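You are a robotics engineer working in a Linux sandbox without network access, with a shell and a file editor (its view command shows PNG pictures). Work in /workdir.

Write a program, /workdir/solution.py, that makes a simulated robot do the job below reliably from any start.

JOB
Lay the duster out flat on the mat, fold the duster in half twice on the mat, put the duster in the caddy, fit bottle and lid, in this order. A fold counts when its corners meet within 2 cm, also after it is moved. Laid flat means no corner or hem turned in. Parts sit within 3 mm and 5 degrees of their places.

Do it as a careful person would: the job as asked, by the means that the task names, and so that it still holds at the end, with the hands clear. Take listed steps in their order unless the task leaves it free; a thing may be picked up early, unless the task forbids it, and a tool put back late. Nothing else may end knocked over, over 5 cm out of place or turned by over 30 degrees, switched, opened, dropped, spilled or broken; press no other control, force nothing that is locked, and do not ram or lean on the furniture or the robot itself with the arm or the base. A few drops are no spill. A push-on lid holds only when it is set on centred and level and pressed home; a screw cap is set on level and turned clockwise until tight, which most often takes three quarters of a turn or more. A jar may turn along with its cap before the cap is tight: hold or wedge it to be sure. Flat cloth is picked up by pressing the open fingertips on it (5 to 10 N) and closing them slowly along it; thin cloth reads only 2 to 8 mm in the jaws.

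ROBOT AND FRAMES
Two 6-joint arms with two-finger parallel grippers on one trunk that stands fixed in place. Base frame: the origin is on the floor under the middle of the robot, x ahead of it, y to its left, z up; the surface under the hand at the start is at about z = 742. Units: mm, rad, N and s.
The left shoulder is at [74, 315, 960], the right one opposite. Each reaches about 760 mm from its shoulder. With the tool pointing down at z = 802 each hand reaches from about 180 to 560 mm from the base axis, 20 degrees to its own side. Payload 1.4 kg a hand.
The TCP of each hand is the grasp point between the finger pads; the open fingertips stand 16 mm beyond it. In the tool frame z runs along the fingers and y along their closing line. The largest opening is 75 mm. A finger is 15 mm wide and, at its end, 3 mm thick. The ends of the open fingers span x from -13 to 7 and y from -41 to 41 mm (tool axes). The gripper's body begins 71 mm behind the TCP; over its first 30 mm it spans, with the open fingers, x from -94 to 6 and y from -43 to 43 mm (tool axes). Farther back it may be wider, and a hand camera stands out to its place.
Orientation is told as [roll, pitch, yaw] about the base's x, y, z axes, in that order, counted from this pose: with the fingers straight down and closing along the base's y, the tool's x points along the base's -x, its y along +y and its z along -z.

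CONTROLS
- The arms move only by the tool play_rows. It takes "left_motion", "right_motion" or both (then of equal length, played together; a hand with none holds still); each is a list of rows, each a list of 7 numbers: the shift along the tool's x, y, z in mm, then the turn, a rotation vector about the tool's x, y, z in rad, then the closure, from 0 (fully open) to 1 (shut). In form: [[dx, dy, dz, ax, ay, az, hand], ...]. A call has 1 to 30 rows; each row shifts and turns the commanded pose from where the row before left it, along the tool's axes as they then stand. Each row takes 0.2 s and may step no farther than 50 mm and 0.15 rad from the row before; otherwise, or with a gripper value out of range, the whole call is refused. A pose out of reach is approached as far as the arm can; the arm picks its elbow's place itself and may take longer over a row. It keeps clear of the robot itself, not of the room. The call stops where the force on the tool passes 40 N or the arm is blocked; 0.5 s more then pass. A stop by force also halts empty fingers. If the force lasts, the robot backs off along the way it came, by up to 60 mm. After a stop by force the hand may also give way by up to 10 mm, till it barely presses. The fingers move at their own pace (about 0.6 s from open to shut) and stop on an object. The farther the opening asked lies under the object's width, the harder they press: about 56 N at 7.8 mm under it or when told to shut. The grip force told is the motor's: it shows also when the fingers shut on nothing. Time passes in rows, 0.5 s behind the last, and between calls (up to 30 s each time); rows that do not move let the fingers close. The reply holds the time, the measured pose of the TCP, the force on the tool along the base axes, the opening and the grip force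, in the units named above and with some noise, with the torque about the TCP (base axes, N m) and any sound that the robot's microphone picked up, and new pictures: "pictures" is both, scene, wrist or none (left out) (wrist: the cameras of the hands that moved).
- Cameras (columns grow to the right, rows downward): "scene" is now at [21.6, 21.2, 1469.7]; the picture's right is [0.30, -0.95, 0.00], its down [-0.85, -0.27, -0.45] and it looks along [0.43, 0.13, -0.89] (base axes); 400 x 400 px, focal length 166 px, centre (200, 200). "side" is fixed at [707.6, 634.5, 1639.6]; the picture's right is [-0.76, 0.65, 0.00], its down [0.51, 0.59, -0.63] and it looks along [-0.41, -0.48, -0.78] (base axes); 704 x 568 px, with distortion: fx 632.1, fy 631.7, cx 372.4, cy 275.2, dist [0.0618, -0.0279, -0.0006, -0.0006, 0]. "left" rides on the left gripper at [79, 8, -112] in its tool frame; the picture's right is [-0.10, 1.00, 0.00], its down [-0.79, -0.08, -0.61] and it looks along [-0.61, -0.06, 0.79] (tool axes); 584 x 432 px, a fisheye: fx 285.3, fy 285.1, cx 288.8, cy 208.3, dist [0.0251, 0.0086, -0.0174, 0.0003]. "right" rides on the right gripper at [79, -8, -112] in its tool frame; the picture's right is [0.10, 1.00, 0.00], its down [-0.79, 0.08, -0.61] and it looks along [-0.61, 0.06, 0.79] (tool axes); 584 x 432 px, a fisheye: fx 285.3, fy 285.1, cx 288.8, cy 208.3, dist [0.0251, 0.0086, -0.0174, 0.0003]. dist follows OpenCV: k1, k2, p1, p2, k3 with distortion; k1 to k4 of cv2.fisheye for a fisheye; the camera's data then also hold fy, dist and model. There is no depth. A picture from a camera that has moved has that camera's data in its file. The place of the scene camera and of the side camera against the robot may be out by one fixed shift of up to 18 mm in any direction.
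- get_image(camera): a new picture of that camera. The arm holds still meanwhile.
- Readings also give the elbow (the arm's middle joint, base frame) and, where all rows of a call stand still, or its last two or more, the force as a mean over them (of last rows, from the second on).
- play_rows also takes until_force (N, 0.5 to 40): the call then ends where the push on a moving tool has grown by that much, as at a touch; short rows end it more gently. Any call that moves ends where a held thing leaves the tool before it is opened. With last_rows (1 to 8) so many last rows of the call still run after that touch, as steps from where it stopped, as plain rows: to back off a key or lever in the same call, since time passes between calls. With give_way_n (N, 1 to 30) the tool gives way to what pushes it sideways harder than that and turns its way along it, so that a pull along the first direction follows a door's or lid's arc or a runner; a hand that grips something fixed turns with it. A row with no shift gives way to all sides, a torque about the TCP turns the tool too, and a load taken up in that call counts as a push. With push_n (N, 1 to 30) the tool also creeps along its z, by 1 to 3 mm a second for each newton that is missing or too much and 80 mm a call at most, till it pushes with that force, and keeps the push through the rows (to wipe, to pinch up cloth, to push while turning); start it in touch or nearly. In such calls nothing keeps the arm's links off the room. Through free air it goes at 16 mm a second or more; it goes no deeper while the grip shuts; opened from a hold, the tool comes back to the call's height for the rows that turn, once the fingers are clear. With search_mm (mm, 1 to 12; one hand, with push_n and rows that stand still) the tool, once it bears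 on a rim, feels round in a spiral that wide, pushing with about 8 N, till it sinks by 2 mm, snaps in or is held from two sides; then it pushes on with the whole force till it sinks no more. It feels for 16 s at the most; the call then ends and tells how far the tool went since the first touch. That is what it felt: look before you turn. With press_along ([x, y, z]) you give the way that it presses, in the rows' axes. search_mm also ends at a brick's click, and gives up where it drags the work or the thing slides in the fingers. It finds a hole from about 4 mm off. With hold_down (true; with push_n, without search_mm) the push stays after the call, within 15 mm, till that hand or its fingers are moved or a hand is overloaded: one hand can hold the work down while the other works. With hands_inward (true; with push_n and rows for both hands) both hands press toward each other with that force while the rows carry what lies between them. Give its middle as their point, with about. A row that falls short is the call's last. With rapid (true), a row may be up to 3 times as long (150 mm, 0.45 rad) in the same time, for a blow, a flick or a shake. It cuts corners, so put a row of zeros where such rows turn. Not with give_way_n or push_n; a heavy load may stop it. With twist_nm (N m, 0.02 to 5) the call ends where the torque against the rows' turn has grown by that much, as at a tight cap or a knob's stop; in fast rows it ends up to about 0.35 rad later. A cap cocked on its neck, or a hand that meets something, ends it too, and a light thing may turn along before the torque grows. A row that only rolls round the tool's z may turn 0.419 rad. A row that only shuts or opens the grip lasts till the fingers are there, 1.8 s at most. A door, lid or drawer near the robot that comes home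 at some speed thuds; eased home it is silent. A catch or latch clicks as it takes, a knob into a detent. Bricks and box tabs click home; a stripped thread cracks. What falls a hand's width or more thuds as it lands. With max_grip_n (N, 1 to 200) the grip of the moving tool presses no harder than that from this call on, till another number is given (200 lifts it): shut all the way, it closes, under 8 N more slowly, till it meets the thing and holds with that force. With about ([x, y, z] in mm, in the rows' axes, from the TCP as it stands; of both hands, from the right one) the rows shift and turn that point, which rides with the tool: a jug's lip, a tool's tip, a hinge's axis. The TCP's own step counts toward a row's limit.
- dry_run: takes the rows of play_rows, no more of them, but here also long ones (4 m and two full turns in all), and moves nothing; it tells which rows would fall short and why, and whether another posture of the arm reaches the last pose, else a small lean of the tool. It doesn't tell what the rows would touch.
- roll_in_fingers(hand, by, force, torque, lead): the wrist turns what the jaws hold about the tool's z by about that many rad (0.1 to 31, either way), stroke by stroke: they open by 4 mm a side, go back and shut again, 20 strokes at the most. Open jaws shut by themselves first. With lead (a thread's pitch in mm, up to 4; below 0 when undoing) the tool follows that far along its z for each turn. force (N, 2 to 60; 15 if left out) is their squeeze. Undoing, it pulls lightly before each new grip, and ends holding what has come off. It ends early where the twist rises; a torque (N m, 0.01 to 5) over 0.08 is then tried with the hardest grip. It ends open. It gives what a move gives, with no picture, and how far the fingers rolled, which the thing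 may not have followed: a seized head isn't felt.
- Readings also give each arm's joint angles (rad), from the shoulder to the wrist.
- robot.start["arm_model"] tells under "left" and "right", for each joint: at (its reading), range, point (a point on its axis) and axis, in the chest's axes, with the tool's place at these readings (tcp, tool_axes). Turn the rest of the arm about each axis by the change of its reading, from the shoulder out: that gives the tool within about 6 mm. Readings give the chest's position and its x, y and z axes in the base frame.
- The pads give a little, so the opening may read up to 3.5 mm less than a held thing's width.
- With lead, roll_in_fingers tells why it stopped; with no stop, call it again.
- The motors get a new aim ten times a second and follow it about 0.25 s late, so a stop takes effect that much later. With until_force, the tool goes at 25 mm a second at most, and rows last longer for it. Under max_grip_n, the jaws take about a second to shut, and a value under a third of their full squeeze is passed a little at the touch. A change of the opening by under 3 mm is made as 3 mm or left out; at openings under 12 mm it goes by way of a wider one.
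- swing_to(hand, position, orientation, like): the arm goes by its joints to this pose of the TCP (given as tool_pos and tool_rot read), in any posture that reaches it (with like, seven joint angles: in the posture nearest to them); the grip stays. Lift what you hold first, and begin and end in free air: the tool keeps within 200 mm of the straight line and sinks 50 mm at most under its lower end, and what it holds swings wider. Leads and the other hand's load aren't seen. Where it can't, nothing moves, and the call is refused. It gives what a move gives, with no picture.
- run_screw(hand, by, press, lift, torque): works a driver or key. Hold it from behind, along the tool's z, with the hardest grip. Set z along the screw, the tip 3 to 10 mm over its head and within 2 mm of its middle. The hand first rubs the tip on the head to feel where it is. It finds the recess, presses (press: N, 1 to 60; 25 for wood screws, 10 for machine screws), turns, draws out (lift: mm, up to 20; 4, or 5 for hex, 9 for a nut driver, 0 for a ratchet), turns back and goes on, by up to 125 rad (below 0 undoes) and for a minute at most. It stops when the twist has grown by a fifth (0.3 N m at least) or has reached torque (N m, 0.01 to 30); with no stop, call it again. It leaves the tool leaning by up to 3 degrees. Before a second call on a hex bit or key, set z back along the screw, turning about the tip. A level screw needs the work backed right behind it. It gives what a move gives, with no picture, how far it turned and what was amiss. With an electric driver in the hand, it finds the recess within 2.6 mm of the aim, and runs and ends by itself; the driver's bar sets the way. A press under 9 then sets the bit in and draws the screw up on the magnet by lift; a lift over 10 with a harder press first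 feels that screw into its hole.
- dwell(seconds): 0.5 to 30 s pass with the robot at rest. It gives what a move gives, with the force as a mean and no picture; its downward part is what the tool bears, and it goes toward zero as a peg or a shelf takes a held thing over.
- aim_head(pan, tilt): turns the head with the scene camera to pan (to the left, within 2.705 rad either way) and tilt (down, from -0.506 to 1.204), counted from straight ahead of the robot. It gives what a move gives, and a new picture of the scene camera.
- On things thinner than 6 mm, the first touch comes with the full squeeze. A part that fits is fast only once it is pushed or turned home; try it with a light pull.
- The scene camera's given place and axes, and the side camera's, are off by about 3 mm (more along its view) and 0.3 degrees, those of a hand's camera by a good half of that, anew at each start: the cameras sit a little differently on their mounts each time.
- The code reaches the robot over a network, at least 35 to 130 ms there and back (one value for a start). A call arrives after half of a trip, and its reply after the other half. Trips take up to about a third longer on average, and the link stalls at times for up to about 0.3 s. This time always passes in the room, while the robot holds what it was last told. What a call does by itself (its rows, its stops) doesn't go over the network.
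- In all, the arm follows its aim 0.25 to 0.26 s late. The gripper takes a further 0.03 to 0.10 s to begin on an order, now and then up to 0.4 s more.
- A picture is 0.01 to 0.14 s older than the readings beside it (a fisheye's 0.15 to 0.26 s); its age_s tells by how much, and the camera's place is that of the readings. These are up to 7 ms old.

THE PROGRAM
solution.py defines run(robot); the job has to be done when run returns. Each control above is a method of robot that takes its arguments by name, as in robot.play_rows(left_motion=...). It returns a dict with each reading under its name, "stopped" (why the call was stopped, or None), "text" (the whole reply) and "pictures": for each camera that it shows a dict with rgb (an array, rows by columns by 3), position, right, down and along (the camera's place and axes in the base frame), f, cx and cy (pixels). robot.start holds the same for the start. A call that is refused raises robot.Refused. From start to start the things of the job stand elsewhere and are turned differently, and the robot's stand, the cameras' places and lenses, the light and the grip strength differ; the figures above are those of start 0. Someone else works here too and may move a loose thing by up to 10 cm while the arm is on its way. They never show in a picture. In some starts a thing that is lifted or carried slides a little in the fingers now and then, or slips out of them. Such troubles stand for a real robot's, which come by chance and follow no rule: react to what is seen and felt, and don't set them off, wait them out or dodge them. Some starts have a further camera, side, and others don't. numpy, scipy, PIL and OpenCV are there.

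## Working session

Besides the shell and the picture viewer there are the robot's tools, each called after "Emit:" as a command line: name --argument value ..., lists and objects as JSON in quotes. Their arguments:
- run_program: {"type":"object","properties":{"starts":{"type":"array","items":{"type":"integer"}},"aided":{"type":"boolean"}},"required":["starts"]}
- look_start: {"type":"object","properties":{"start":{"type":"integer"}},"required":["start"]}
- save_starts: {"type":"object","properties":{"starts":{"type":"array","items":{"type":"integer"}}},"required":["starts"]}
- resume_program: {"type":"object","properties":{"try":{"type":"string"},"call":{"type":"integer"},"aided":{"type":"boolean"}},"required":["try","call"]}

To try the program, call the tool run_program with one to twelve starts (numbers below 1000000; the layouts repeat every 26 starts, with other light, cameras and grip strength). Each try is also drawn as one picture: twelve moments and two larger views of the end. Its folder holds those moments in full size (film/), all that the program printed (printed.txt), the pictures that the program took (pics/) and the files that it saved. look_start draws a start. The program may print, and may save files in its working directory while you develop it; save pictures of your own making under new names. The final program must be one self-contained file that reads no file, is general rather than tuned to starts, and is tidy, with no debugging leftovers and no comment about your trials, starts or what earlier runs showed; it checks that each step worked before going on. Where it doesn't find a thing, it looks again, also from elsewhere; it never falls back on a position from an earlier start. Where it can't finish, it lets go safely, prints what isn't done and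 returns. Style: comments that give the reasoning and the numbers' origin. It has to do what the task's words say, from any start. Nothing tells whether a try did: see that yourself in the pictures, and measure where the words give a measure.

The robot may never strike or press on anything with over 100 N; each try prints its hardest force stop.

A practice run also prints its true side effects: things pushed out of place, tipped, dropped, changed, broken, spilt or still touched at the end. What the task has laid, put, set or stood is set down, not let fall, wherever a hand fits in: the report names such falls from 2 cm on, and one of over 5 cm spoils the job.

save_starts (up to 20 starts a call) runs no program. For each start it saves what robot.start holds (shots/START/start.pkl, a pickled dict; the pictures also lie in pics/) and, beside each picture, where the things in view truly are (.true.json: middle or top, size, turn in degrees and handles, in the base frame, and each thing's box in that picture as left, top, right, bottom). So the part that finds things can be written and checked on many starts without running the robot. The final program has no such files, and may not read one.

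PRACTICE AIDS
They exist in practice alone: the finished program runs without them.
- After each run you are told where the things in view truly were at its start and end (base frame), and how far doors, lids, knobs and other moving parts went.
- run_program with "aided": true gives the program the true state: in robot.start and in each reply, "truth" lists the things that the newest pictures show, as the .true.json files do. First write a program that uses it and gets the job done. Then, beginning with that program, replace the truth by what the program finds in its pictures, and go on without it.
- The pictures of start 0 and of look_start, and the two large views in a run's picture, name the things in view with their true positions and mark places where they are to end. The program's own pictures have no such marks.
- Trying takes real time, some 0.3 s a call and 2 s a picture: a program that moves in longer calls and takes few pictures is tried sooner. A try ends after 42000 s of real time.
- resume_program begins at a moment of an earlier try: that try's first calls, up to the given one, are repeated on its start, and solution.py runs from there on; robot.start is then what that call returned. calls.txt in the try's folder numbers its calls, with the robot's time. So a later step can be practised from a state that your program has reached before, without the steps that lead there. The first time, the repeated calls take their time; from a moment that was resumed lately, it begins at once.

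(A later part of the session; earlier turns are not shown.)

```bash
cd /workdir; ls; wc -l src/*.py; cat build.sh
```

```text
build.sh
caldata.pkl
e1.py
e2.py
e3.py
e4.py
e5.py
kin.py
ld.py
lib.py
mock.py
mont.py
mot0.py
old
pics
runs
rv.py
shots
show_truth.py
solution.py
src
start0
t1.py
t10.py
t11.py
t12.py
t13.py
t14.py
t15.py
t16.py
t17.py
t18.py
t19.py
t2.py
t20.py
t21.py
t22.py
t3.py
t4.py
t5.py
t6.py
t7.py
t8.py
t9.py
v
vis.py
vw.py
vw2.py
    93 src/dev.py
   207 src/p01_geometry.py
   182 src/p02_camera.py
   365 src/p03_arm.py
   125 src/p04_looking.py
   202 src/p05_parts_sight.py
   160 src/p06_cloth_sight.py
   186 src/p07_pinching.py
   243 src/p08_opening.py
   114 src/p09_folding.py
   405 src/p10_parts_work.py
    10 src/p11_main.py
  2292 total
#!/bin/bash
cd /workdir
cat src/p[0-9]*.py | grep -v '#DEV$' > lib.py
if [ "$1" = dev ]; then cat src/p[0-9]*.py src/dev.py $2 > solution.py; else cp lib.py solution.py; fi
python3 -c "import ast;ast.parse(open('solution.py').read());ast.parse(open('lib.py').read())"
```

```bash
cd /workdir; cat src/p01_geometry.py src/p02_camera.py src/p03_arm.py
```

```text
import re

import cv2
import numpy as np
from scipy import ndimage
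from scipy.optimize import least_squares
from scipy.spatial.transform import Rotation

# ----------------------------------------------------------------------------
# Geometry and kinematics (mm, rad)
# ----------------------------------------------------------------------------

MAT_Z = 742.0       # top of the mat, from the task
TABLE_Z = 740.0     # the mat is 2 mm thick
MAT_HALF = 210.0    # the mat is 420 mm square
TIP = 16.0          # the fingertips stand this far beyond the TCP
OPENING = 75.0
UP = np.array([0.0, 0.0, 1.0])
FINGERS_DOWN = np.diag([-1.0, 1.0, -1.0])   # tool axes at roll = pitch = yaw = 0
SIDE = {"left": 1, "right": -1}
OTHER = {"left": "right", "right": "left"}

# Joint ranges of robot.start["arm_model"] (its third joint is locked and left
# out), less a margin for the friction lead that is added to every command.
JOINT_MIN = np.array([-2.50, -1.45, 0.10, -1.49, 0.10, -2.00])
JOINT_MAX = np.array([2.50, 2.00, 2.95, 1.49, 3.04, 2.00])


class Failed(Exception):
    """A step cannot be finished; the text says why."""


class Knocked(Failed):
    """The robot stopped a move because the arm met something or lost its load."""


def turn(vector):
    return cv2.Rodrigues(np.array(vector, float))[0]


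def turn_vector(matrix):
    return Rotation.from_matrix(matrix).as_rotvec()


def norm(v):
    return float(np.linalg.norm(v))


def unit(v):
    return np.asarray(v, float) / max(norm(v), 1e-9)


def heading(v):
    return float(np.arctan2(v[1], v[0]))


def along(angle):
    return np.array([np.cos(angle), np.sin(angle)])


def left_of(v):
    return np.array([-v[1], v[0]])


def wrap(angle, period=2 * np.pi):
    return (angle + period / 2) % period - period / 2


def at(xy, z):
    return np.array([xy[0], xy[1], z], float)


def ramp(value, bad, good):
    """0 at `bad` and beyond, 1 at `good` and beyond."""
    return np.clip((value - bad) / (good - bad), 0, 1)


def cross2(a, b):
    return a[..., 0] * b[..., 1] - a[..., 1] * b[..., 0]


def arm_base(hand):
    """Where the first joint's upright axis passes the shoulder's height."""
    return np.array([60.0, 300.0 * SIDE[hand], 960.0])


def forward(hand, q):
    """TCP, tool axes, and a point and the axis of each joint.

    The link lengths are the distances between the axes in arm_model."""
    s = SIDE[hand]
    links = [((0, 0, 0), (0, 0, -s), q[0]),
             ((20, 0, 0), (0, 1, 0), q[1]),
             ((0, 0, 264), (0, 1, 0), q[2] - np.pi / 2),
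             ((245, 0, 60), (0, 1, 0), q[3]),
             ((74, 0, 0), (0, 0, s), q[4] - np.pi / 2),
             ((0, 0, 0), (-s, 0, 0), q[5])]
    p, rot, points, axes = arm_base(hand), np.eye(3), [], []
    for offset, axis, angle in links:
        p = p + rot @ offset
        points.append(p)
        axes.append(rot @ axis)
        rot = rot @ turn(np.multiply(axis, angle))
    tool = rot @ np.array([[0, 0, 1], [0, 1, 0], [-1, 0, 0]])
    return p + rot @ (166.3, 0, -44), tool, np.array(points), np.array(axes)


def inverse(hand, p, rot):
    """Joint angles (elbow up) and the reach in mm that is left to spare."""
    s = SIDE[hand]
    wrist = p - 44 * rot[:, 0] - 166.3 * rot[:, 2] - arm_base(hand)
    azimuth = heading(wrist)
    out = at(along(azimuth), 0)
    across = np.array([-out[1], out[0], 0.0])
    z = rot[:, 2]
    pitch = np.arctan2(-z[2], z @ out)
    r = np.hypot(*wrist[:2]) - 20 - 74 * np.cos(pitch)
    h = wrist[2] + 74 * np.sin(pitch)
    upper, fore, span = 264.0, np.hypot(245, 60), np.hypot(r, h)
    bend = np.arccos(np.clip((span**2 - upper**2 - fore**2) / (2 * upper * fore), -1, 1))
    shoulder = np.arctan2(r, h) - np.arctan2(fore * np.sin(bend), upper + fore * np.cos(bend))
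    elbow = bend + np.arctan2(60, 245)
    x0 = -np.sin(pitch) * out - np.cos(pitch) * UP
    y0 = np.array([z[1] * x0[2] - z[2] * x0[1], z[2] * x0[0] - z[0] * x0[2], z[0] * x0[1] - z[1] * x0[0]])
    roll = np.arctan2(rot[:, 0] @ y0, rot[:, 0] @ x0)
    q = [-s * azimuth, shoulder, elbow, pitch - shoulder - elbow + np.pi / 2,
         np.pi / 2 + s * np.arcsin(np.clip(z @ across, -1, 1)), -s * roll]
    return np.array(q), upper + fore - span


def reaches(hand, p, rot, spare=14.0, margin=0.07):
    """The margins cover the few mm and degrees by which the true arm differs."""
    q, left = inverse(hand, p, rot)
    return left >= spare and np.all(q >= JOINT_MIN + margin) and np.all(q <= JOINT_MAX - margin)


# Balls that cover a hand, as x, y, z in the tool's axes and radius: from the task's
# figures for the fingers, body and camera, and the pictures for the rest.
HAND_BALLS = np.array([(-8, 0, -22, 24), (-24, 0, -55, 38), (-44, 0, -88, 52), (-44, 52, -80, 26),
                       (-44, -52, -80, 26), (-44, 0, -135, 40), (35, 0, -118, 22), (84, 0, -116, 24)], float)


def balls(hand, q):
    """Balls that cover the hand, wrist and arm at these joint angles: x, y, z, radius."""
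    p, rot, points, axes = forward(hand, q)
    shoulder, elbow, wrist, last = points[1:5]
    arm = [last, last + 62 * SIDE[hand] * axes[4]] + [*np.linspace(wrist, elbow, 5), (shoulder + elbow) / 2, shoulder]
    return np.vstack([np.c_[p + HAND_BALLS[:, :3] @ rot.T, HAND_BALLS[:, 3]], np.c_[arm, np.full(len(arm), 44.0)]])


def gap(a, b):
    """The least distance between two sets of balls."""
    return float((np.linalg.norm(a[:, None, :3] - b[:, :3], axis=2) - a[:, None, 3] - b[:, 3]).min())


def bearing(hand, p):
    return heading(np.asarray(p)[:2] - arm_base(hand)[:2])


def facing(yaw, pitch=0.0):
    """Fingers down, closing across the heading `yaw`, then swung forward by `pitch`.

    The hand's camera is at the back and looks along that heading."""
    return turn(yaw * UP) @ turn([0, -pitch, 0]) @ FINGERS_DOWN


class Stance:
    """Where the middle of the fingertips is (x = -3, z = 16 in the tool) and how the hand faces."""

    def __init__(self, tips, yaw, pitch=0.0):
        self.tips, self.yaw, self.pitch = np.array(tips, float), float(yaw), float(pitch)

    def moved(self, shift):
        return Stance(self.tips + shift, self.yaw, self.pitch)

    def raised_to(self, z):
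        return Stance(at(self.tips, z), self.yaw, self.pitch)

    def pointing(self):
        return facing(self.yaw, self.pitch)[:, 2]

    def leant(self, hand, lean):
        rot = turn(at(lean * along(bearing(hand, self.tips) - np.pi / 2), 0)) @ facing(self.yaw, self.pitch)
        return self.tips - rot @ (-3, 0, TIP), rot

    def lean(self, hand):
        """How far the hand must swing away from its shoulder to get there; None if it cannot."""
        for high in np.arange(0, 1.75, 0.1):
            if reaches(hand, *self.leant(hand, high)):
                low = max(high - 0.1, 0)
                for _ in range(5 if high else 0):
                    middle = (low + high) / 2
                    low, high = (low, middle) if reaches(hand, *self.leant(hand, middle)) else (middle, high)
                return high
        return None

    def pose(self, hand):
        lean = self.lean(hand)
        if lean is None:    # as near as the arm gets
            lean = max(np.arange(0, 1.55, 0.1), key=lambda a: inverse(hand, *self.leant(hand, a))[1])
        return self.leant(hand, lean)


def wrist_yaw(hand, tips, yaw, most=1.8):
    """The yaw nearest to `yaw` that the last joint allows at this place."""
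    home = bearing(hand, tips)
    return home + float(np.clip(wrap(yaw - home), -most, most))


# ----------------------------------------------------------------------------
# Cameras and colours
# ----------------------------------------------------------------------------

class View:
    """One picture with its lens and its place."""

    def __init__(self, picture):
        self.rgb = np.asarray(picture["rgb"])
        self.p = np.array(picture["position"], float)
        axes = np.array([picture["right"], picture["down"], picture["along"]], float)
        self.rot = Rotation.from_matrix(axes.T).as_matrix()
        self.focal = np.array([picture["f"], picture.get("fy", picture["f"])], float)
        self.centre = np.array([picture["cx"], picture["cy"]], float) - 0.5   # pixel middles are whole numbers here
        self.fisheye = np.array(picture["dist"][:4]) if picture.get("model") == "fisheye" else None
        self.smooth = cv2.GaussianBlur(self.rgb.astype(np.float32), (0, 0), 0.7)
        # Shares of red, green and blue don't depend on the light; the 20 calms the noise in the dark.
        self.share = self.smooth / (self.smooth.sum(2, keepdims=True) + 20)

    def _stretch(self, theta):
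        return 1 + sum(k * theta ** (2 * i + 2) for i, k in enumerate(self.fisheye))

    def rays(self, uv):
        """Unit rays of pixels, in the camera's axes."""
        m = (np.reshape(uv, (-1, 2)) - self.centre) / self.focal
        radius = np.maximum(np.hypot(*m.T), 1e-9)
        theta = np.arctan(radius)
        if self.fisheye is not None:
            for _ in range(8):
                theta = radius / self._stretch(theta)
        return np.c_[m * (np.sin(theta) / radius)[:, None], np.cos(theta)]

    def project(self, points):
        c = (np.reshape(points, (-1, 3)) - self.p) @ self.rot
        radius = np.maximum(np.hypot(c[:, 0], c[:, 1]), 1e-9)
        theta = np.minimum(np.arctan2(radius, c[:, 2]), 1.4)
        out = np.tan(theta) if self.fisheye is None else theta * self._stretch(theta)
        return c[:, :2] * (out / radius)[:, None] * self.focal + self.centre

    def on_plane(self, uv, z):
        d = self.rays(uv) @ self.rot.T
        return self.p + d * ((z - self.p[2]) / np.minimum(d[:, 2], -0.02))[:, None]

    def inside(self, uv, border=3):
        """In the frame and, for a fisheye, in its image circle (radius about 305 px)."""
        rows, cols = self.rgb.shape[:2]
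        ok = np.all((uv >= border) & (uv <= np.array([cols, rows]) - 1 - border), axis=-1)
        return ok & (np.linalg.norm(uv - self.centre, axis=-1) < 300 - border)

    # The mat has about 0.3 more blue than red in its shares, the bluish-grey table under 0.08.
    def blue(self):
        r, g, b = np.moveaxis(self.share, 2, 0)
        return (b - r > 0.16) & (b - g > 0.07)

    def yellowness(self):
        """About 0.3 on the duster, 0 on anything grey, below 0 on the mat and the lid."""
        r, g, b = np.moveaxis(self.share, 2, 0)
        return np.minimum(r, g) - b - np.maximum(r - g - 0.1, 0)

    def yellow(self):
        return self.yellowness() > 0.11

    def cyan(self):
        """0 to 1. Of its excess of blue over red, the mat has about 0.44 in green too, the bottle 0.16 more."""
        r, g, b = np.moveaxis(self.share, 2, 0)
        hue, blue = (g - r) / np.maximum(b - r, 0.01), self.blue()
        mat = np.median(hue[blue]) if blue.sum() > 5000 else 0.44
        return ramp(hue - mat, 0.03, 0.13) * ramp(b - r, 0.09, 0.2) * (hue < 0.85)

    def ridges(self):
        """Thin bright lines stand out here, by about 0.17 for the caddy's rim."""
        shade = np.log(self.rgb.sum(2, dtype=np.float32) + 30)
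        return cv2.GaussianBlur(shade, (0, 0), 0.8) - cv2.GaussianBlur(shade, (0, 0), 2.5)

    def red(self):
        r, g, b = np.moveaxis(self.share, 2, 0)
        return (r - g > 0.10) & (g - b < 0.06)

    def grey(self):
        return np.ptp(self.share, axis=2) < 0.12


def hand_camera(hand):
    """Place and axes of a hand's camera in its tool frame, as the task gives them."""
    s = SIDE[hand]
    axes = np.array([[-0.10 * s, 1.0, 0.0], [-0.79, -0.08 * s, -0.61], [-0.61, -0.06 * s, 0.79]])
    return np.array([79.0, 8.0 * s, -112.0]), Rotation.from_matrix(axes.T).as_matrix()


def behind_gripper(uv, width):
    """Which pixels of a hand's picture its own gripper may hide (outline read off the pictures)."""
    across, v = np.abs(uv[..., 0] - 290), uv[..., 1]
    inner = width * 0.98   # the fingertips part by about 2 px for each mm of opening
    finger = (v > 155) & (across > 0.85 * inner - 8) & (across < inner + 14 + (v - 155) * (0.6 + width / 220))
    return finger | ((v > 285) & (across < 215))


def sample(image, uv):
    return ndimage.map_coordinates(image, [uv[..., 1], uv[..., 0]], order=1, mode="nearest")


def blobs(mask, least):
    """The connected parts of a mask with at least so many pixels, largest first."""
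    count, labels, stats, _ = cv2.connectedComponentsWithStats(mask.astype(np.uint8))
    order = sorted(range(1, count), key=lambda i: -stats[i, cv2.CC_STAT_AREA])
    return [labels == i for i in order if stats[i, cv2.CC_STAT_AREA] >= least]


def outline(mask, step=2):
    """Points on the outer border of a mask, with their outward normals."""
    contours, _ = cv2.findContours(mask.astype(np.uint8), cv2.RETR_EXTERNAL, cv2.CHAIN_APPROX_NONE)
    uv = np.vstack([c[::step, 0] for c in contours] + [np.zeros((0, 2))]).astype(float)
    soft = cv2.GaussianBlur(mask.astype(np.float32), (0, 0), 2.5)
    normal = -np.c_[sample(cv2.Sobel(soft, -1, 1, 0), uv), sample(cv2.Sobel(soft, -1, 0, 1), uv)]
    return uv, normal / (np.linalg.norm(normal, axis=1, keepdims=True) + 1e-9)


def sharpen_edge(image, uv, normal):
    """Moves border points along their normals to where `image` rises most."""
    steps = np.arange(-3.5, 4.6, 0.5)
    profile = sample(image, uv[:, None] + steps[:, None] * normal[:, None])
    rise = np.maximum(np.diff(profile, axis=1), 0) ** 2
    return uv + normal * ((rise @ (steps[1:] - 0.25)) / (rise.sum(1) + 1e-9))[:, None]


class Square:
    """A level square, such as the mat or the caddy's rim; with two halves, a rectangle."""

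    def __init__(self, centre, yaw, half):
        self.centre, self.yaw, self.half = np.array(centre[:2], float), float(yaw), np.array(half, float)
        self.axes = np.array([along(yaw), along(yaw + np.pi / 2)])

    def local(self, points):
        return (np.asarray(points)[..., :2] - self.centre) @ self.axes.T

    def place(self, local):
        return self.centre + np.asarray(local, float) @ self.axes

    def outside(self, points):
        """How far points lie outside the nearest side (below 0 inside)."""
        return (np.abs(self.local(points)) - self.half).max(-1)

    def distance(self, points):
        return np.linalg.norm(np.maximum(np.abs(self.local(points)) - self.half, 0), axis=-1)

    def nearest(self, point, margin):
        """The place nearest to the point that lies this far inside."""
        play = np.maximum(self.half - margin, 0)
        return self.place(np.clip(self.local(point), -play, play))

    def side_of(self, points):
        """0 to 3 for the side that each point lies at."""
        q = self.local(points)
        return np.where(np.abs(q[:, 0]) > np.abs(q[:, 1]), 2 * (q[:, 0] < 0), 1 + 2 * (q[:, 1] < 0))

    def corners(self):
        return self.place(self.half * np.array([[-1, -1], [1, -1], [1, 1], [-1, 1]]))


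def mat_border(view):
    """Pixels where the blue mat meets the bare table, to a fraction of a pixel."""
    blue = cv2.morphologyEx(view.blue().astype(np.uint8), cv2.MORPH_OPEN, np.ones((3, 3)))
< truncated lines 372-474 >
....sum(np.abs(r) < 0.8))
            if support >= max(25, 0.4 * len(r)) and np.mean(r > 2.5) < 0.08 and norm(whiten @ x) < 7:
                view.support = support
                gain = self.cov @ slope.T @ whiten.T @ whiten
                self.mean += gain @ x
                self.cov -= gain @ (spread - np.linalg.inv(info + whiten.T @ whiten)) @ gain.T
            else:
                x = np.zeros(6)
        view.tool = p + x[:3], turn(x[3:]) @ rot
        view.p, view.rot = view.tool[0] + view.tool[1] @ offset, view.tool[1] @ mount
        view.surprise = x


class Arm:
    # Friction leaves each joint about this far short of its command (readings against commands).
    FRICTION = np.array([0.005, 0.018, 0.016, 0.011, 0.010, 0.009])
    STIFFNESS = np.array([80.0, 80.0, 80.0, 10.0, 10.0, 10.0])   # N m / rad; agrees with the force readings

    def __init__(self, hand, reply):
        self.hand = hand
        self.calibration = Calibration(hand)
        self.closure = 0.0
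        self.grip = None    # how it pinches the duster, while it does
        self.take(reply)
        self.anchor()

    def take(self, reply):
        rot = Rotation.from_euler("xyz", reply[self.hand + "_tool_rot"]).as_matrix() @ FINGERS_DOWN
        self.read = np.array(reply[self.hand + "_tool_pos"], float), rot
        self.q = inverse(self.hand, *self.read)[0]
        self.width = reply[self.hand + "_width"]
        self.force = np.array(reply.get(self.hand + "_mean force", reply[self.hand + "_force"]), float)

    def anchor(self):
        """Takes the present readings for the commanded pose."""
        self.sent, self.aim, self.lead = self.read, self.q.copy(), np.zeros(6)
        self.goal, self.stance = self.pose(), None

    def lag(self):
        return np.clip(self.q - inverse(self.hand, *self.sent)[0], -0.04, 0.04)

    def pose(self):
        return self.calibration.pose(self.q, self.lag())[:2]

    def tips(self):
        p, rot = self.pose()
        return p + rot @ (-3, 0, TIP)

    def command(self, q):
        """Joint command that brings the arm to q: it leads by the friction, the way each joint goes."""
        step = q - self.aim
        moving = np.abs(step) > 0.0015
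        self.lead = np.where(moving, np.sign(step) * self.FRICTION, self.lead)
        self.aim = np.where(moving, q, self.aim)
        return q + self.lead

    def pushing(self, pose, force, point=(-3, 0, TIP)):
        """Joint command for a pose in which a point of the tool bears on something: it bends the soft joints just so far."""
        self.goal, q = pose, self.calibration.joints_for(*pose)
        p, rot, points, axes = forward(self.hand, q)
        return self.command(q + np.cross(axes, p + rot @ point - points) @ force / 1000 / self.STIFFNESS)

    def row_to(self, q, closure):
        p, rot = forward(self.hand, q)[:2]
        row = [*(self.sent[1].T @ (p - self.sent[0])), *turn_vector(self.sent[1].T @ rot), closure]
        self.sent = p, rot
        return [float(v) for v in row]


def rest_stance(hand):
    """Up and out to the side, out of the other hand's way and of the head's view."""
    return Stance((280, 400 * SIDE[hand], 965), 0, 0.15)


def raised(hand, p, rot):
    """This pose moved up over everything on the table, and inward where the reach asks for it."""
    inward = -at(along(bearing(hand, p)), 0)
    for back in range(0, 120, 15):
        higher = at(p, max(p[2], 915)) + back * inward
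        if reaches(hand, higher, rot, spare=5, margin=0):
            return higher, rot
    return p, rot


def rows_needed(hand, q0, q1):
    """A row may go 50 mm and 0.15 rad at most; the fastest eighth of the move sets the pace.

    Shoulder and elbow lift the arm's weight, and fall behind if asked for more than 0.1 rad a row."""
    poses = [forward(hand, q)[:2] for q in np.linspace(q0, q1, 9)]
    pace = max(max(norm(p1 - p0) / 46, norm(turn_vector(rot0.T @ rot1)) / 0.138)
               for (p0, rot0), (p1, rot1) in zip(poses, poses[1:]))
    return max(1, int(np.ceil(8 * pace)), int(np.ceil((np.abs(q1 - q0) / (.14, .1, .1, .16, .16, .16)).max())))


def straight(starts, legs):
    """Poses on straight lines from stance to stance; each leg is ({hand: stance}, mm to a row)."""
    paths = {hand: [] for hand in legs[0][0]}
    for goals, step in legs:
        # The yaw is counted from the arm's bearing, so it never passes the last joint's end stops.
        ends = {hand: [np.r_[s.tips, wrap(s.yaw - bearing(hand, s.tips)), s.pitch] for s in (starts[hand], goal)]
                for hand, goal in goals.items()}
        count = int(np.ceil(max(max(norm((b - a)[:3]) / step, norm((b - a)[3:]) / 0.12, 1) for a, b in ends.values())))
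        for hand, (a, b) in ends.items():
            paths[hand] += [Stance(x[:3], x[3] + bearing(hand, x), x[4]).pose(hand)
                            for x in np.linspace(a, b, count + 1)[1:]]
        starts = goals
    return paths


class Rig:
    """Both arms and the cameras. Poses given to it are true ones: (TCP, tool axes)."""

    # The beam that carries the arms, as a box (footprint, top); measured in the side pictures.
    BEAM = Square((-360, 0), 0, 500), 885.0

    def __init__(self, robot):
        self.robot = robot
        self.arms = {hand: Arm(hand, robot.start) for hand in SIDE}
        self.mat = self.caddy = None
        self.floor = None   # the part of the mat that is clear of other things
        self.room = {}      # further boxes to keep out of, by name

    def take(self, reply):
        for arm in self.arms.values():
            arm.take(reply)
        return reply

    def angles(self, hand):
        return inverse(hand, *self.arms[hand].goal)[0]

    def room_gap(self, shape):
        """How clear one arm's balls are of the table, the boxes and its own shoulder."""
        gaps = [gap(shape[:8], shape[-2:]), (shape[1:, 2] - shape[1:, 3]).min() - MAT_Z]
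        for square, top in [*self.room.values(), self.BEAM]:
            gaps.append((np.hypot(square.distance(shape), np.maximum(shape[:, 2] - top, 0)) - shape[:, 3])[:-1].min())
        return min(gaps)

    def clearance(self, angles):
        """The least gap in mm with these hands at these joint angles, and the other as it stands."""
        shapes = {hand: balls(hand, angles[hand] if hand in angles else self.angles(hand)) for hand in SIDE}
        return min(gap(*shapes.values()) - 12, *(self.room_gap(shapes[hand]) for hand in angles))

    def path_clearance(self, paths):
        return min(self.clearance({hand: inverse(hand, *pose)[0] for hand, pose in zip(paths, poses)})
                   for poses in zip(*paths.values()))

    def play(self, commands, still=0, **options):
        """Plays joint commands, given for each hand as a list of (angles, closure)."""
        steps = {hand: [] for hand in commands}
        last = {hand: inverse(hand, *self.arms[hand].sent)[0] for hand in commands}
        for step in zip(*commands.values()):
            parts = max(rows_needed(hand, last[hand], q) for hand, (q, _) in zip(commands, step))
            for hand, (q, closure) in zip(commands, step):
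                steps[hand] += [(between, closure) for between in np.linspace(last[hand], q, parts + 1)[1:]]
                last[hand], self.arms[hand].closure = q, closure
        for hand in commands:
            steps[hand] += [(last[hand], self.arms[hand].closure)] * still
        for first in range(0, len(steps[hand]), 30):
            rows = {hand + "_motion": [self.arms[hand].row_to(*step) for step in steps[hand][first:first + 30]]
                    for hand in commands}
            stopped = self.take(self.robot.play_rows(**rows, **options))["stopped"]
            if not stopped:
                continue
            for hand in commands:   # after a stop the robot commands the pose that it measures
                self.arms[hand].sent = self.arms[hand].read
            if "left the tool" not in stopped or any(self.arms[hand].grip is None for hand in commands):
                for hand in commands:
                    self.arms[hand].anchor()
                raise Knocked(stopped)
            # Cloth that shifts between closing jaws stops a call too, so go on; the caller checks its grip.
            row = re.search(r"row (\d+)", stopped)
            done = min(first + (int(row.group(1)) if row else 30), len(steps[hand]) - 1)
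            return self.play({hand: steps[hand][done:] for hand in commands}, **options)

    def follow(self, paths, still=0, **options):
        """Goes through the poses of each hand's path by the joints, a row or more to each."""
        commands = {}
        for hand, path in paths.items():
            arm = self.arms[hand]
            commands[hand] = [(arm.command(arm.calibration.joints_for(*pose)), arm.closure) for pose in path]
            arm.goal = path[-1]
        self.play(commands, still, **options)

    def swing(self, goals, still=0):
        """By the joints to these poses or stances, round about if the straight way is not clear."""
        poses = {hand: goal.pose(hand) if isinstance(goal, Stance) else goal for hand, goal in goals.items()}
        now = {hand: self.arms[hand].goal for hand in goals}
        rest = {hand: rest_stance(hand).pose(hand) for hand in goals}
        risen, above = ({hand: raised(hand, *where[hand]) for hand in goals} for where in (now, poses))
        routes = [[], [above], [risen], [risen, above]]
        routes += [[risen, {**risen, hand: above[hand]}, above] for hand in goals]
        routes += [[risen, rest, {**rest, hand: above[hand]}, above] for hand in goals]

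        def least_gap(route):
            stops = [np.array([inverse(hand, *stop[hand])[0] for hand in goals]) for stop in [now] + route + [poses]]
            return min(self.clearance(dict(zip(goals, q))) for a, b in zip(stops, stops[1:]) for q in np.linspace(a, b, 12))

        enough = min(5, *(self.path_clearance({hand: [end[hand]] for hand in goals}) - 3 for end in (now, poses)))
        route = next((route for route in routes if least_gap(route) >= enough), None)
        if route is None:
            route = max(routes, key=least_gap)
            if least_gap(route) < enough - 25:   # more than the balls and boxes have to spare
                raise Failed("no clear way for the arm")
        for hand, goal in goals.items():
            self.arms[hand].stance = goal if isinstance(goal, Stance) else None
        self.follow({hand: [stop[hand] for stop in route + [poses]] for hand in goals}, still)

    def line(self, *legs, still=0, **options):
        """Straight from stance to stance; each leg is ({hand: stance}, mm to a row)."""
        paths = straight({hand: arm.stance for hand, arm in self.arms.items()}, legs)
        for hand, stance in legs[-1][0].items():
            self.arms[hand].stance = stance
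        self.follow(paths, still, **options)

    def shifted(self, hands, shift):
        return {hand: self.arms[hand].stance.moved(shift) for hand in hands}

    def press(self, hands, force, still=1):
        """Leans the fingertips on what is under them."""
        self.play({hand: [(self.arms[hand].pushing(self.arms[hand].goal, -share * force * UP), self.arms[hand].closure)
                          for share in (0.5, 1)] for hand in hands}, still)

    def rub(self, shifts, widths, force, rows, still=1):
        """Slides the hands by these shifts with a downward force, while the jaws go to these openings."""
        commands = {}
        for hand, shift in shifts.items():
            arm = self.arms[hand]
            closures = np.linspace(arm.closure, 1 - widths[hand] / OPENING, rows + 1)[1:]
            # Small steps under 12 mm would go by way of a wider opening, so that part is one step.
            closures[:-1] = np.minimum(closures[:-1], 0.8)
            # A row that only works the jaws may last 1.8 s; with a hair of roll it lasts 0.2 s.
            commands[hand] = [(arm.pushing(arm.stance.moved(shift * (i + 1) / rows).pose(hand), -force * UP)
                               + (0, 0, 0, 0, 0, 0.002 * ((rows - i) % 2 == 0)), float(closure))
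                              for i, closure in enumerate(closures)]
            arm.stance = arm.stance.moved(shift)
        self.play(commands, still)

    def settle(self, hands, within=2.0, tries=3):
        """Takes out what friction has left between each hand and its goal."""
        for _ in range(tries):
            commands = {}
            for hand in hands:
                arm = self.arms[hand]
                p, rot = arm.pose()
                if norm(p - arm.goal[0]) + 100 * norm(turn_vector(rot @ arm.goal[1].T)) <= within + 0.5:
                    continue
                error = arm.calibration.joints_for(*arm.goal) - arm.calibration.joints_for(p, rot)
                lead, way = inverse(hand, *arm.sent)[0] - arm.q, np.sign(error)
                # A joint that is pushed the right way already needs the rest of the way on top;
                # one that must turn back needs its friction the other way as well.
                moving = np.abs(error) > np.array([1, 1, 1, 2, 2, 4]) * 0.001
                arm.lead = np.where(moving, way * np.maximum(way * lead, 0.85 * Arm.FRICTION), lead)
                arm.aim = arm.q + error * moving
                commands[hand] = [(arm.aim + arm.lead, arm.closure)]
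            if not commands:
                return
            self.play(commands, still=1)

    def grip(self, widths, still=0, **options):
        """Moves the jaws to these openings; the row lasts until they are there."""
        self.play({hand: [(inverse(hand, *self.arms[hand].sent)[0], 1 - width / OPENING)]
                   for hand, width in widths.items()}, still, **options)

    def look(self, hand, learn=True):
        """A picture from a hand at rest, with its true place. learn=False leaves the calibration alone."""
        arm = self.arms[hand]
        for _ in range(4):
            view = View(self.robot.get_image(camera=hand)["pictures"][hand])
            # A picture is older than its given place, so it is of use only if the arm had come to rest.
            if norm(view.p - arm.read[0] - arm.read[1] @ hand_camera(hand)[0]) < 2.5:
                break
            say('stale', norm(view.p - arm.read[0] - arm.read[1] @ hand_camera(hand)[0])) #DEV
            self.take(self.robot.dwell(seconds=0.5))
        arm.calibration.correct(view, arm.read, arm.q, arm.lag(), self.mat if learn else None)
        rows, cols = view.rgb.shape[:2]
        covered = behind_gripper(np.stack(np.meshgrid(np.arange(cols), np.arange(rows)), -1), arm.width).astype(np.uint8)
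        for *centre, radius in balls(OTHER[hand], self.angles(OTHER[hand])):
            size = view.focal[0] * (radius + 15) / max(norm(centre - view.p), 100)
            cv2.circle(covered, tuple(int(x) for x in view.project(centre)[0]), int(size), 1, -1)
        view.covered = covered > 0
        return view
```

```bash
cd /workdir; sed -n 160,182p src/p02_camera.py; sed -n 1,90p src/p03_arm.py; cat src/p04_looking.py
```

```text
def mat_border(view):
    """Pixels where the blue mat meets the bare table, to a fraction of a pixel."""
    blue = cv2.morphologyEx(view.blue().astype(np.uint8), cv2.MORPH_OPEN, np.ones((3, 3)))
    parts = blobs(blue, 0.003 * blue.size)
    if not parts:
        return np.zeros((0, 2))
    uv, normal = outline(np.any(parts, axis=0), 2 if view.fisheye is not None else 1)
    beyond, within, red = uv + 4 * normal, uv - 4 * normal, view.smooth[..., 0]
    ok = view.inside(beyond) & (sample(view.grey().astype(np.float32), beyond) > 0.9)
    ok &= sample(red, beyond) > 1.35 * sample(red, within) + 5   # the table is lighter, the gripper darker
    return sharpen_edge(0.6 * red + 0.4 * view.smooth[..., 1], uv[ok], normal[ok])


def border_misfit(square, z, rays, p, rot):
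    """About how many radians each ray misses the square's nearest side by, and its point."""
    d = rays @ rot.T
    dive = np.minimum(d[:, 2], -0.05)
    length = (z - p[2]) / dive
    points = p + d * length[:, None]
    crossing = np.sum(d[:, :2] * square.axes[square.side_of(points) % 2], axis=1)
    return square.outside(points) / length * -dive / np.hypot(dive, crossing), points


# ----------------------------------------------------------------------------
# The arms: self-calibration on the mat, and moves that allow for friction
# ----------------------------------------------------------------------------

class Calibration:
    """Kalman filter for how an arm truly stands, given its readings.

    The readings are off by up to 6 degrees. Every hand picture that shows the
    mat's edges tells the camera's true pose, and so trains this model. All
    places in the program are thereby counted from the mat.

    Unknowns, as (mean, spread), from fits of this model to the arms:"""

    PRIOR = np.array(
        [(0, .015), (0, .02), (0, .02), (0, .05), (0, .05), (0, .06)]              # joint offsets, rad
        + [(.42, .15), (.08, .05), (.05, .05), (.07, .1), (.15, .1), (.12, .1)]    # twist per rad of lag
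        + [(0, 1e-6), (.0008, .0005), (0, .0015), (.007, .004), (.008, .01), (.004, .01)]  # sag per N m
        + [(0, 1.5), (0, 1.5), (0, 4), (0, .003), (0, .003), (0, .003)]            # tool shift and turn
        + [(6, 14), (0, 14), (0, 5), (0, .008), (-.015, .008)])                    # base shift and lean
    UNMODELLED = np.diag(np.square([0.8, 0.8, 0.6, 0.002, 0.002, 0.002]))          # what such fits leave

    def __init__(self, hand):
        self.hand = hand
        self.mean = self.PRIOR[:, 0].copy()
        self.cov = np.diag(self.PRIOR[:, 1] ** 2)

    def pose(self, q, lag):
        """The true TCP and tool axes, and how they change with the unknowns."""
        p, rot, points, axes = forward(self.hand, q)
        # Rough masses (kg) of the links and the hand; only the trend with posture matters.
        masses = [(1, points[1:3].mean(0), 1.2), (2, points[2:4].mean(0), 1.0),
                  (4, points[4], 0.85), (5, p - rot @ (30, 0, 95), 0.8)]
        load = 9.81e-3 * sum(m * (np.arange(6) <= link) * cross2(c - points, axes) for link, c, m in masses)
        m = self.mean
        p, rot, points, axes = forward(self.hand, q + m[:6] + m[6:12] * lag + m[12:18] * load)
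        joints = np.vstack([np.cross(axes, p - points).T, axes.T])
        arm, lean = p + rot @ m[18:21] - points[0], turn([m[27], m[28], 0])
        base = np.vstack([np.c_[np.eye(3), np.cross(np.eye(3)[:2], arm).T], np.c_[np.zeros((3, 3)), np.eye(3)[:, :2]]])
        slope = np.hstack([joints, joints * lag, joints * load, np.kron(np.eye(2), rot), base])
        return points[0] + m[24:27] + lean @ arm, lean @ rot @ turn(m[21:24]), slope

    def joints_for(self, p, rot):
        """The readings at which the tool truly has this pose."""
        aim_p, aim_rot = p, rot
        for _ in range(3):
            q = np.clip(inverse(self.hand, aim_p, aim_rot)[0], JOINT_MIN, JOINT_MAX)
            true_p, true_rot, _ = self.pose(q, np.zeros(6))
            read_p, read_rot = forward(self.hand, q)[:2]
            aim_p, aim_rot = p + read_p - true_p, rot @ true_rot.T @ read_rot
        return np.clip(inverse(self.hand, aim_p, aim_rot)[0], JOINT_MIN, JOINT_MAX)

    def correct(self, view, read, q, lag, mat):
        """Gives the view its true place, and the tool's as view.tool; learns from the mat's edges, if given."""
        p, rot, slope = self.pose(q, lag)
        offset, mount = read[1].T @ (view.p - read[0]), read[1].T @ view.rot
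        rays = []
        if mat is not None:
            rays = view.rays(mat_border(view))
            rays = rays[np.abs(mat.outside(border_misfit(mat, MAT_Z, rays, p + rot @ offset, rot @ mount)[1])) < 90]
        spread = slope @ self.cov @ slope.T + self.UNMODELLED
        whiten = np.linalg.cholesky(np.linalg.inv(spread)).T
        x, view.support = np.zeros(6), 0

        def misfit(x):
            tool = turn(x[3:]) @ rot
            return view.focal[0] * border_misfit(mat, MAT_Z, rays, p + x[:3] + tool @ offset, tool @ mount)[0]

        def slope_at(x):
            steps = np.diag([0.1] * 3 + [0.0003] * 3)
            return np.array([(misfit(x + s) - misfit(x - s)) / (2 * s.sum()) for s in steps]).T

        if len(rays) >= 30:
            # Neighbouring border points err together, so each counts as if good to 1 px only.
            first = np.clip(view.focal[0] * np.sqrt(np.trace(spread[3:, 3:])) + 2, 3, 25)
            for width in np.repeat(np.geomspace(first, 0.7, 5), 3):
                r, grad = misfit(x), slope_at(x)
                # What hides the mat gives false edges inside it, never outside.
                weight = 1 / (1 + (r / width / np.where(r > 0, 1 + width / 8, 1)) ** 2) ** 2 / max(width / 2, 1) ** 2
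                info = grad.T @ (weight[:, None] * grad)
                pull = grad.T @ (weight * (grad @ x - r))
                x = np.linalg.solve(info + whiten.T @ whiten, pull)
            r = misfit(x)
            support = int(np.sum(np.abs(r) < 0.8))
            if support >= max(25, 0.4 * len(r)) and np.mean(r > 2.5) < 0.08 and norm(whiten @ x) < 7:
                view.support = support
                gain = self.cov @ slope.T @ whiten.T @ whiten
                self.mean += gain @ x
                self.cov -= gain @ (spread - np.linalg.inv(info + whiten.T @ whiten)) @ gain.T


# ----------------------------------------------------------------------------
# Looking
# ----------------------------------------------------------------------------

def scene_view(rig, target):
    """A picture from the head, turned to the target."""
    pan = np.clip(heading(target), -2.7, 2.7)
    tilt = np.clip(np.arctan2(1470 - MAT_Z, norm(target[:2]) - 20), 0, 1.2)   # the head is at z = 1470
    return View(rig.take(rig.robot.aim_head(pan=float(pan), tilt=float(tilt)))["pictures"]["scene"])


def find_mat(view):
    """The mat in a picture from the head, or None."""
    for part in blobs(view.blue(), 300):
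        points = view.on_plane(np.argwhere(part)[:, ::-1], MAT_Z)[:, :2]
        centre, size, angle = cv2.minAreaRect(points.astype(np.float32))
        if np.abs(np.array(size) / (2 * MAT_HALF) - 1).max() > 0.15:
            continue
        border = view.on_plane(mat_border(view), MAT_Z)
        first = np.r_[centre, wrap(np.radians(angle), np.pi / 2)]
        border = border[np.abs(Square(first[:2], first[2], MAT_HALF).outside(border)) < 25]
        if len(border) > 60:
            fit = least_squares(lambda x: Square(x[:2], x[2], MAT_HALF).outside(border), first,
                                loss="soft_l1", f_scale=3, x_scale=[1, 1, 0.005]).x
            return Square(fit[:2], fit[2], MAT_HALF)
    return None


def viewpoint(rig, hand, points, distance, unlike=(), divide=None):
    """A pose from which the hand's camera sees these points steeply and past its shut fingers.

    With `divide`, the arm keeps to its own side of that y, for the other's sake."""
    offset, mount = hand_camera(hand)
    points, now = np.reshape(points, (-1, 3)), rig.angles(hand)
    centre, best = points.mean(0), (np.inf, None)
    home, rng = bearing(hand, centre), np.random.default_rng(0)
    for _ in range(5000):
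        rot = turn(rng.uniform(-0.2, 1.0) * at(along(home - np.pi / 2), 0)) @ \
            facing(home + rng.uniform(-2.0, 2.0), rng.uniform(-0.7, 0.3))
        sight = rot @ mount @ unit([rng.uniform(-0.6, 0.6), rng.uniform(-0.5, -0.1), 1])
        eye = centre - sight * distance * rng.uniform(0.85, 1.2)
        p = eye - rot @ offset
        if sight[2] > -0.7 or not reaches(hand, p, rot):
            continue
        c = (points - eye) @ rot @ mount
        radius = np.hypot(c[:, 0], c[:, 1]) + 1e-9
        uv = (289, 208) + 285 * c[:, :2] * (np.arctan2(radius, c[:, 2]) / radius)[:, None]
        seen = (uv[:, 1] > 12) & (np.hypot(*(uv - (289, 208)).T) < 275) & ~behind_gripper(uv, 0)
        q = inverse(hand, p, rot)[0]
        cost = 8 * (1 - seen.mean()) + 3 * (1 + sight[2]) + abs(norm(eye - centre) / distance - 1)
        cost += 0.1 * np.abs(q - now).max() + sum(max(0.0, 1.5 - norm(eye - v.p) / 100) for v in unlike)
        if cost >= best[0]:
            continue
        shape = balls(hand, q)
        if divide is None:
            apart = gap(shape, balls(OTHER[hand], rig.angles(OTHER[hand])))
        else:
            apart = 2 * (SIDE[hand] * (shape[:, 1] - divide) - shape[:, 3]).min()
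        if apart > 30 and rig.room_gap(shape) > 25:
            best = cost, (p, rot)
    if best[1] is None:
        raise Failed("the %s hand finds no place to look from" % hand)
    return best[1]


def park(rig, hands, still=0):
    goals = {hand: rest_stance(hand) for hand in hands
             if norm(rig.arms[hand].goal[0] - rest_stance(hand).pose(hand)[0]) > 1}
    if goals:
        rig.swing(goals, still)


def look_at(rig, hands, points, distance, unlike=()):
    """Moves these empty hands to good viewpoints and takes a picture with each."""
    divide = float(np.clip(np.mean(points, axis=0)[1], -20, 80)) if len(hands) == 2 else None
    poses = {hand: viewpoint(rig, hand, points, distance, unlike, divide) for hand in hands}
    for hand in hands:
        rig.arms[hand].closure = 1.0
    rig.swing(poses, still=3)
    return [rig.look(hand) for hand in hands]


def spread_over(square, z, count=5):
    grid = np.linspace(-1, 1, count)
    return np.array([at(square.place(square.half * np.array([a, b])), z) for a in grid for b in grid])


def leaflet_boxes(mat, foot):
    """The leaflet stands behind the job's things and leans back; it is 265 mm high."""
    return {"leaflet's foot": (Square(mat.place((foot + 530, 0)), mat.yaw, 500), 830.0),
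            "leaflet's top": (Square(mat.place((foot + 585, 0)), mat.yaw, 500), 1010.0)}


def calibrate(rig):
    """Finds the mat, then lets each hand see it from several sides until its pictures hold no surprise."""
    park(rig, SIDE, still=1)
    for target in ((430, 50), (430, 300), (430, -250), (700, 0)):
        rig.mat = find_mat(scene_view(rig, np.array(target, float)))
        if rig.mat is not None:
            break
    else:
        raise Failed("the mat was not found")
    # Until the things are found, the hands keep above the tallest of them, the bottle.
    rig.room = {"things": (Square(rig.mat.centre, 0, 2000), 846.0), **leaflet_boxes(rig.mat, MAT_HALF)}
    seen, agreed = [], dict.fromkeys(SIDE, 0)
    for _ in range(6):
        seen = seen[-4:] + look_at(rig, SIDE, spread_over(rig.mat, MAT_Z), 430, unlike=seen)
        for hand, view in zip(SIDE, seen[-2:]):
            if view.support < 100 or (agreed[hand] and norm(view.surprise[:3]) > 16):
                rig.arms[hand].calibration, agreed[hand] = Calibration(hand), 0
            else:
                agreed[hand] += 1
        if min(agreed.values()) >= 2:
            break
    else:
        raise Failed("the hands do not see the mat's edges")
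    # The head's camera may be out by 18 mm. That now shows as a shift of both arms'
    # bases; moving the mat instead keeps the sums about reach right.
    shift = np.mean([arm.calibration.mean[24:26] for arm in rig.arms.values()], axis=0)
    rig.mat.centre -= shift
    for arm in rig.arms.values():
        arm.calibration.mean[24:26] -= shift
        arm.goal = arm.pose()
```

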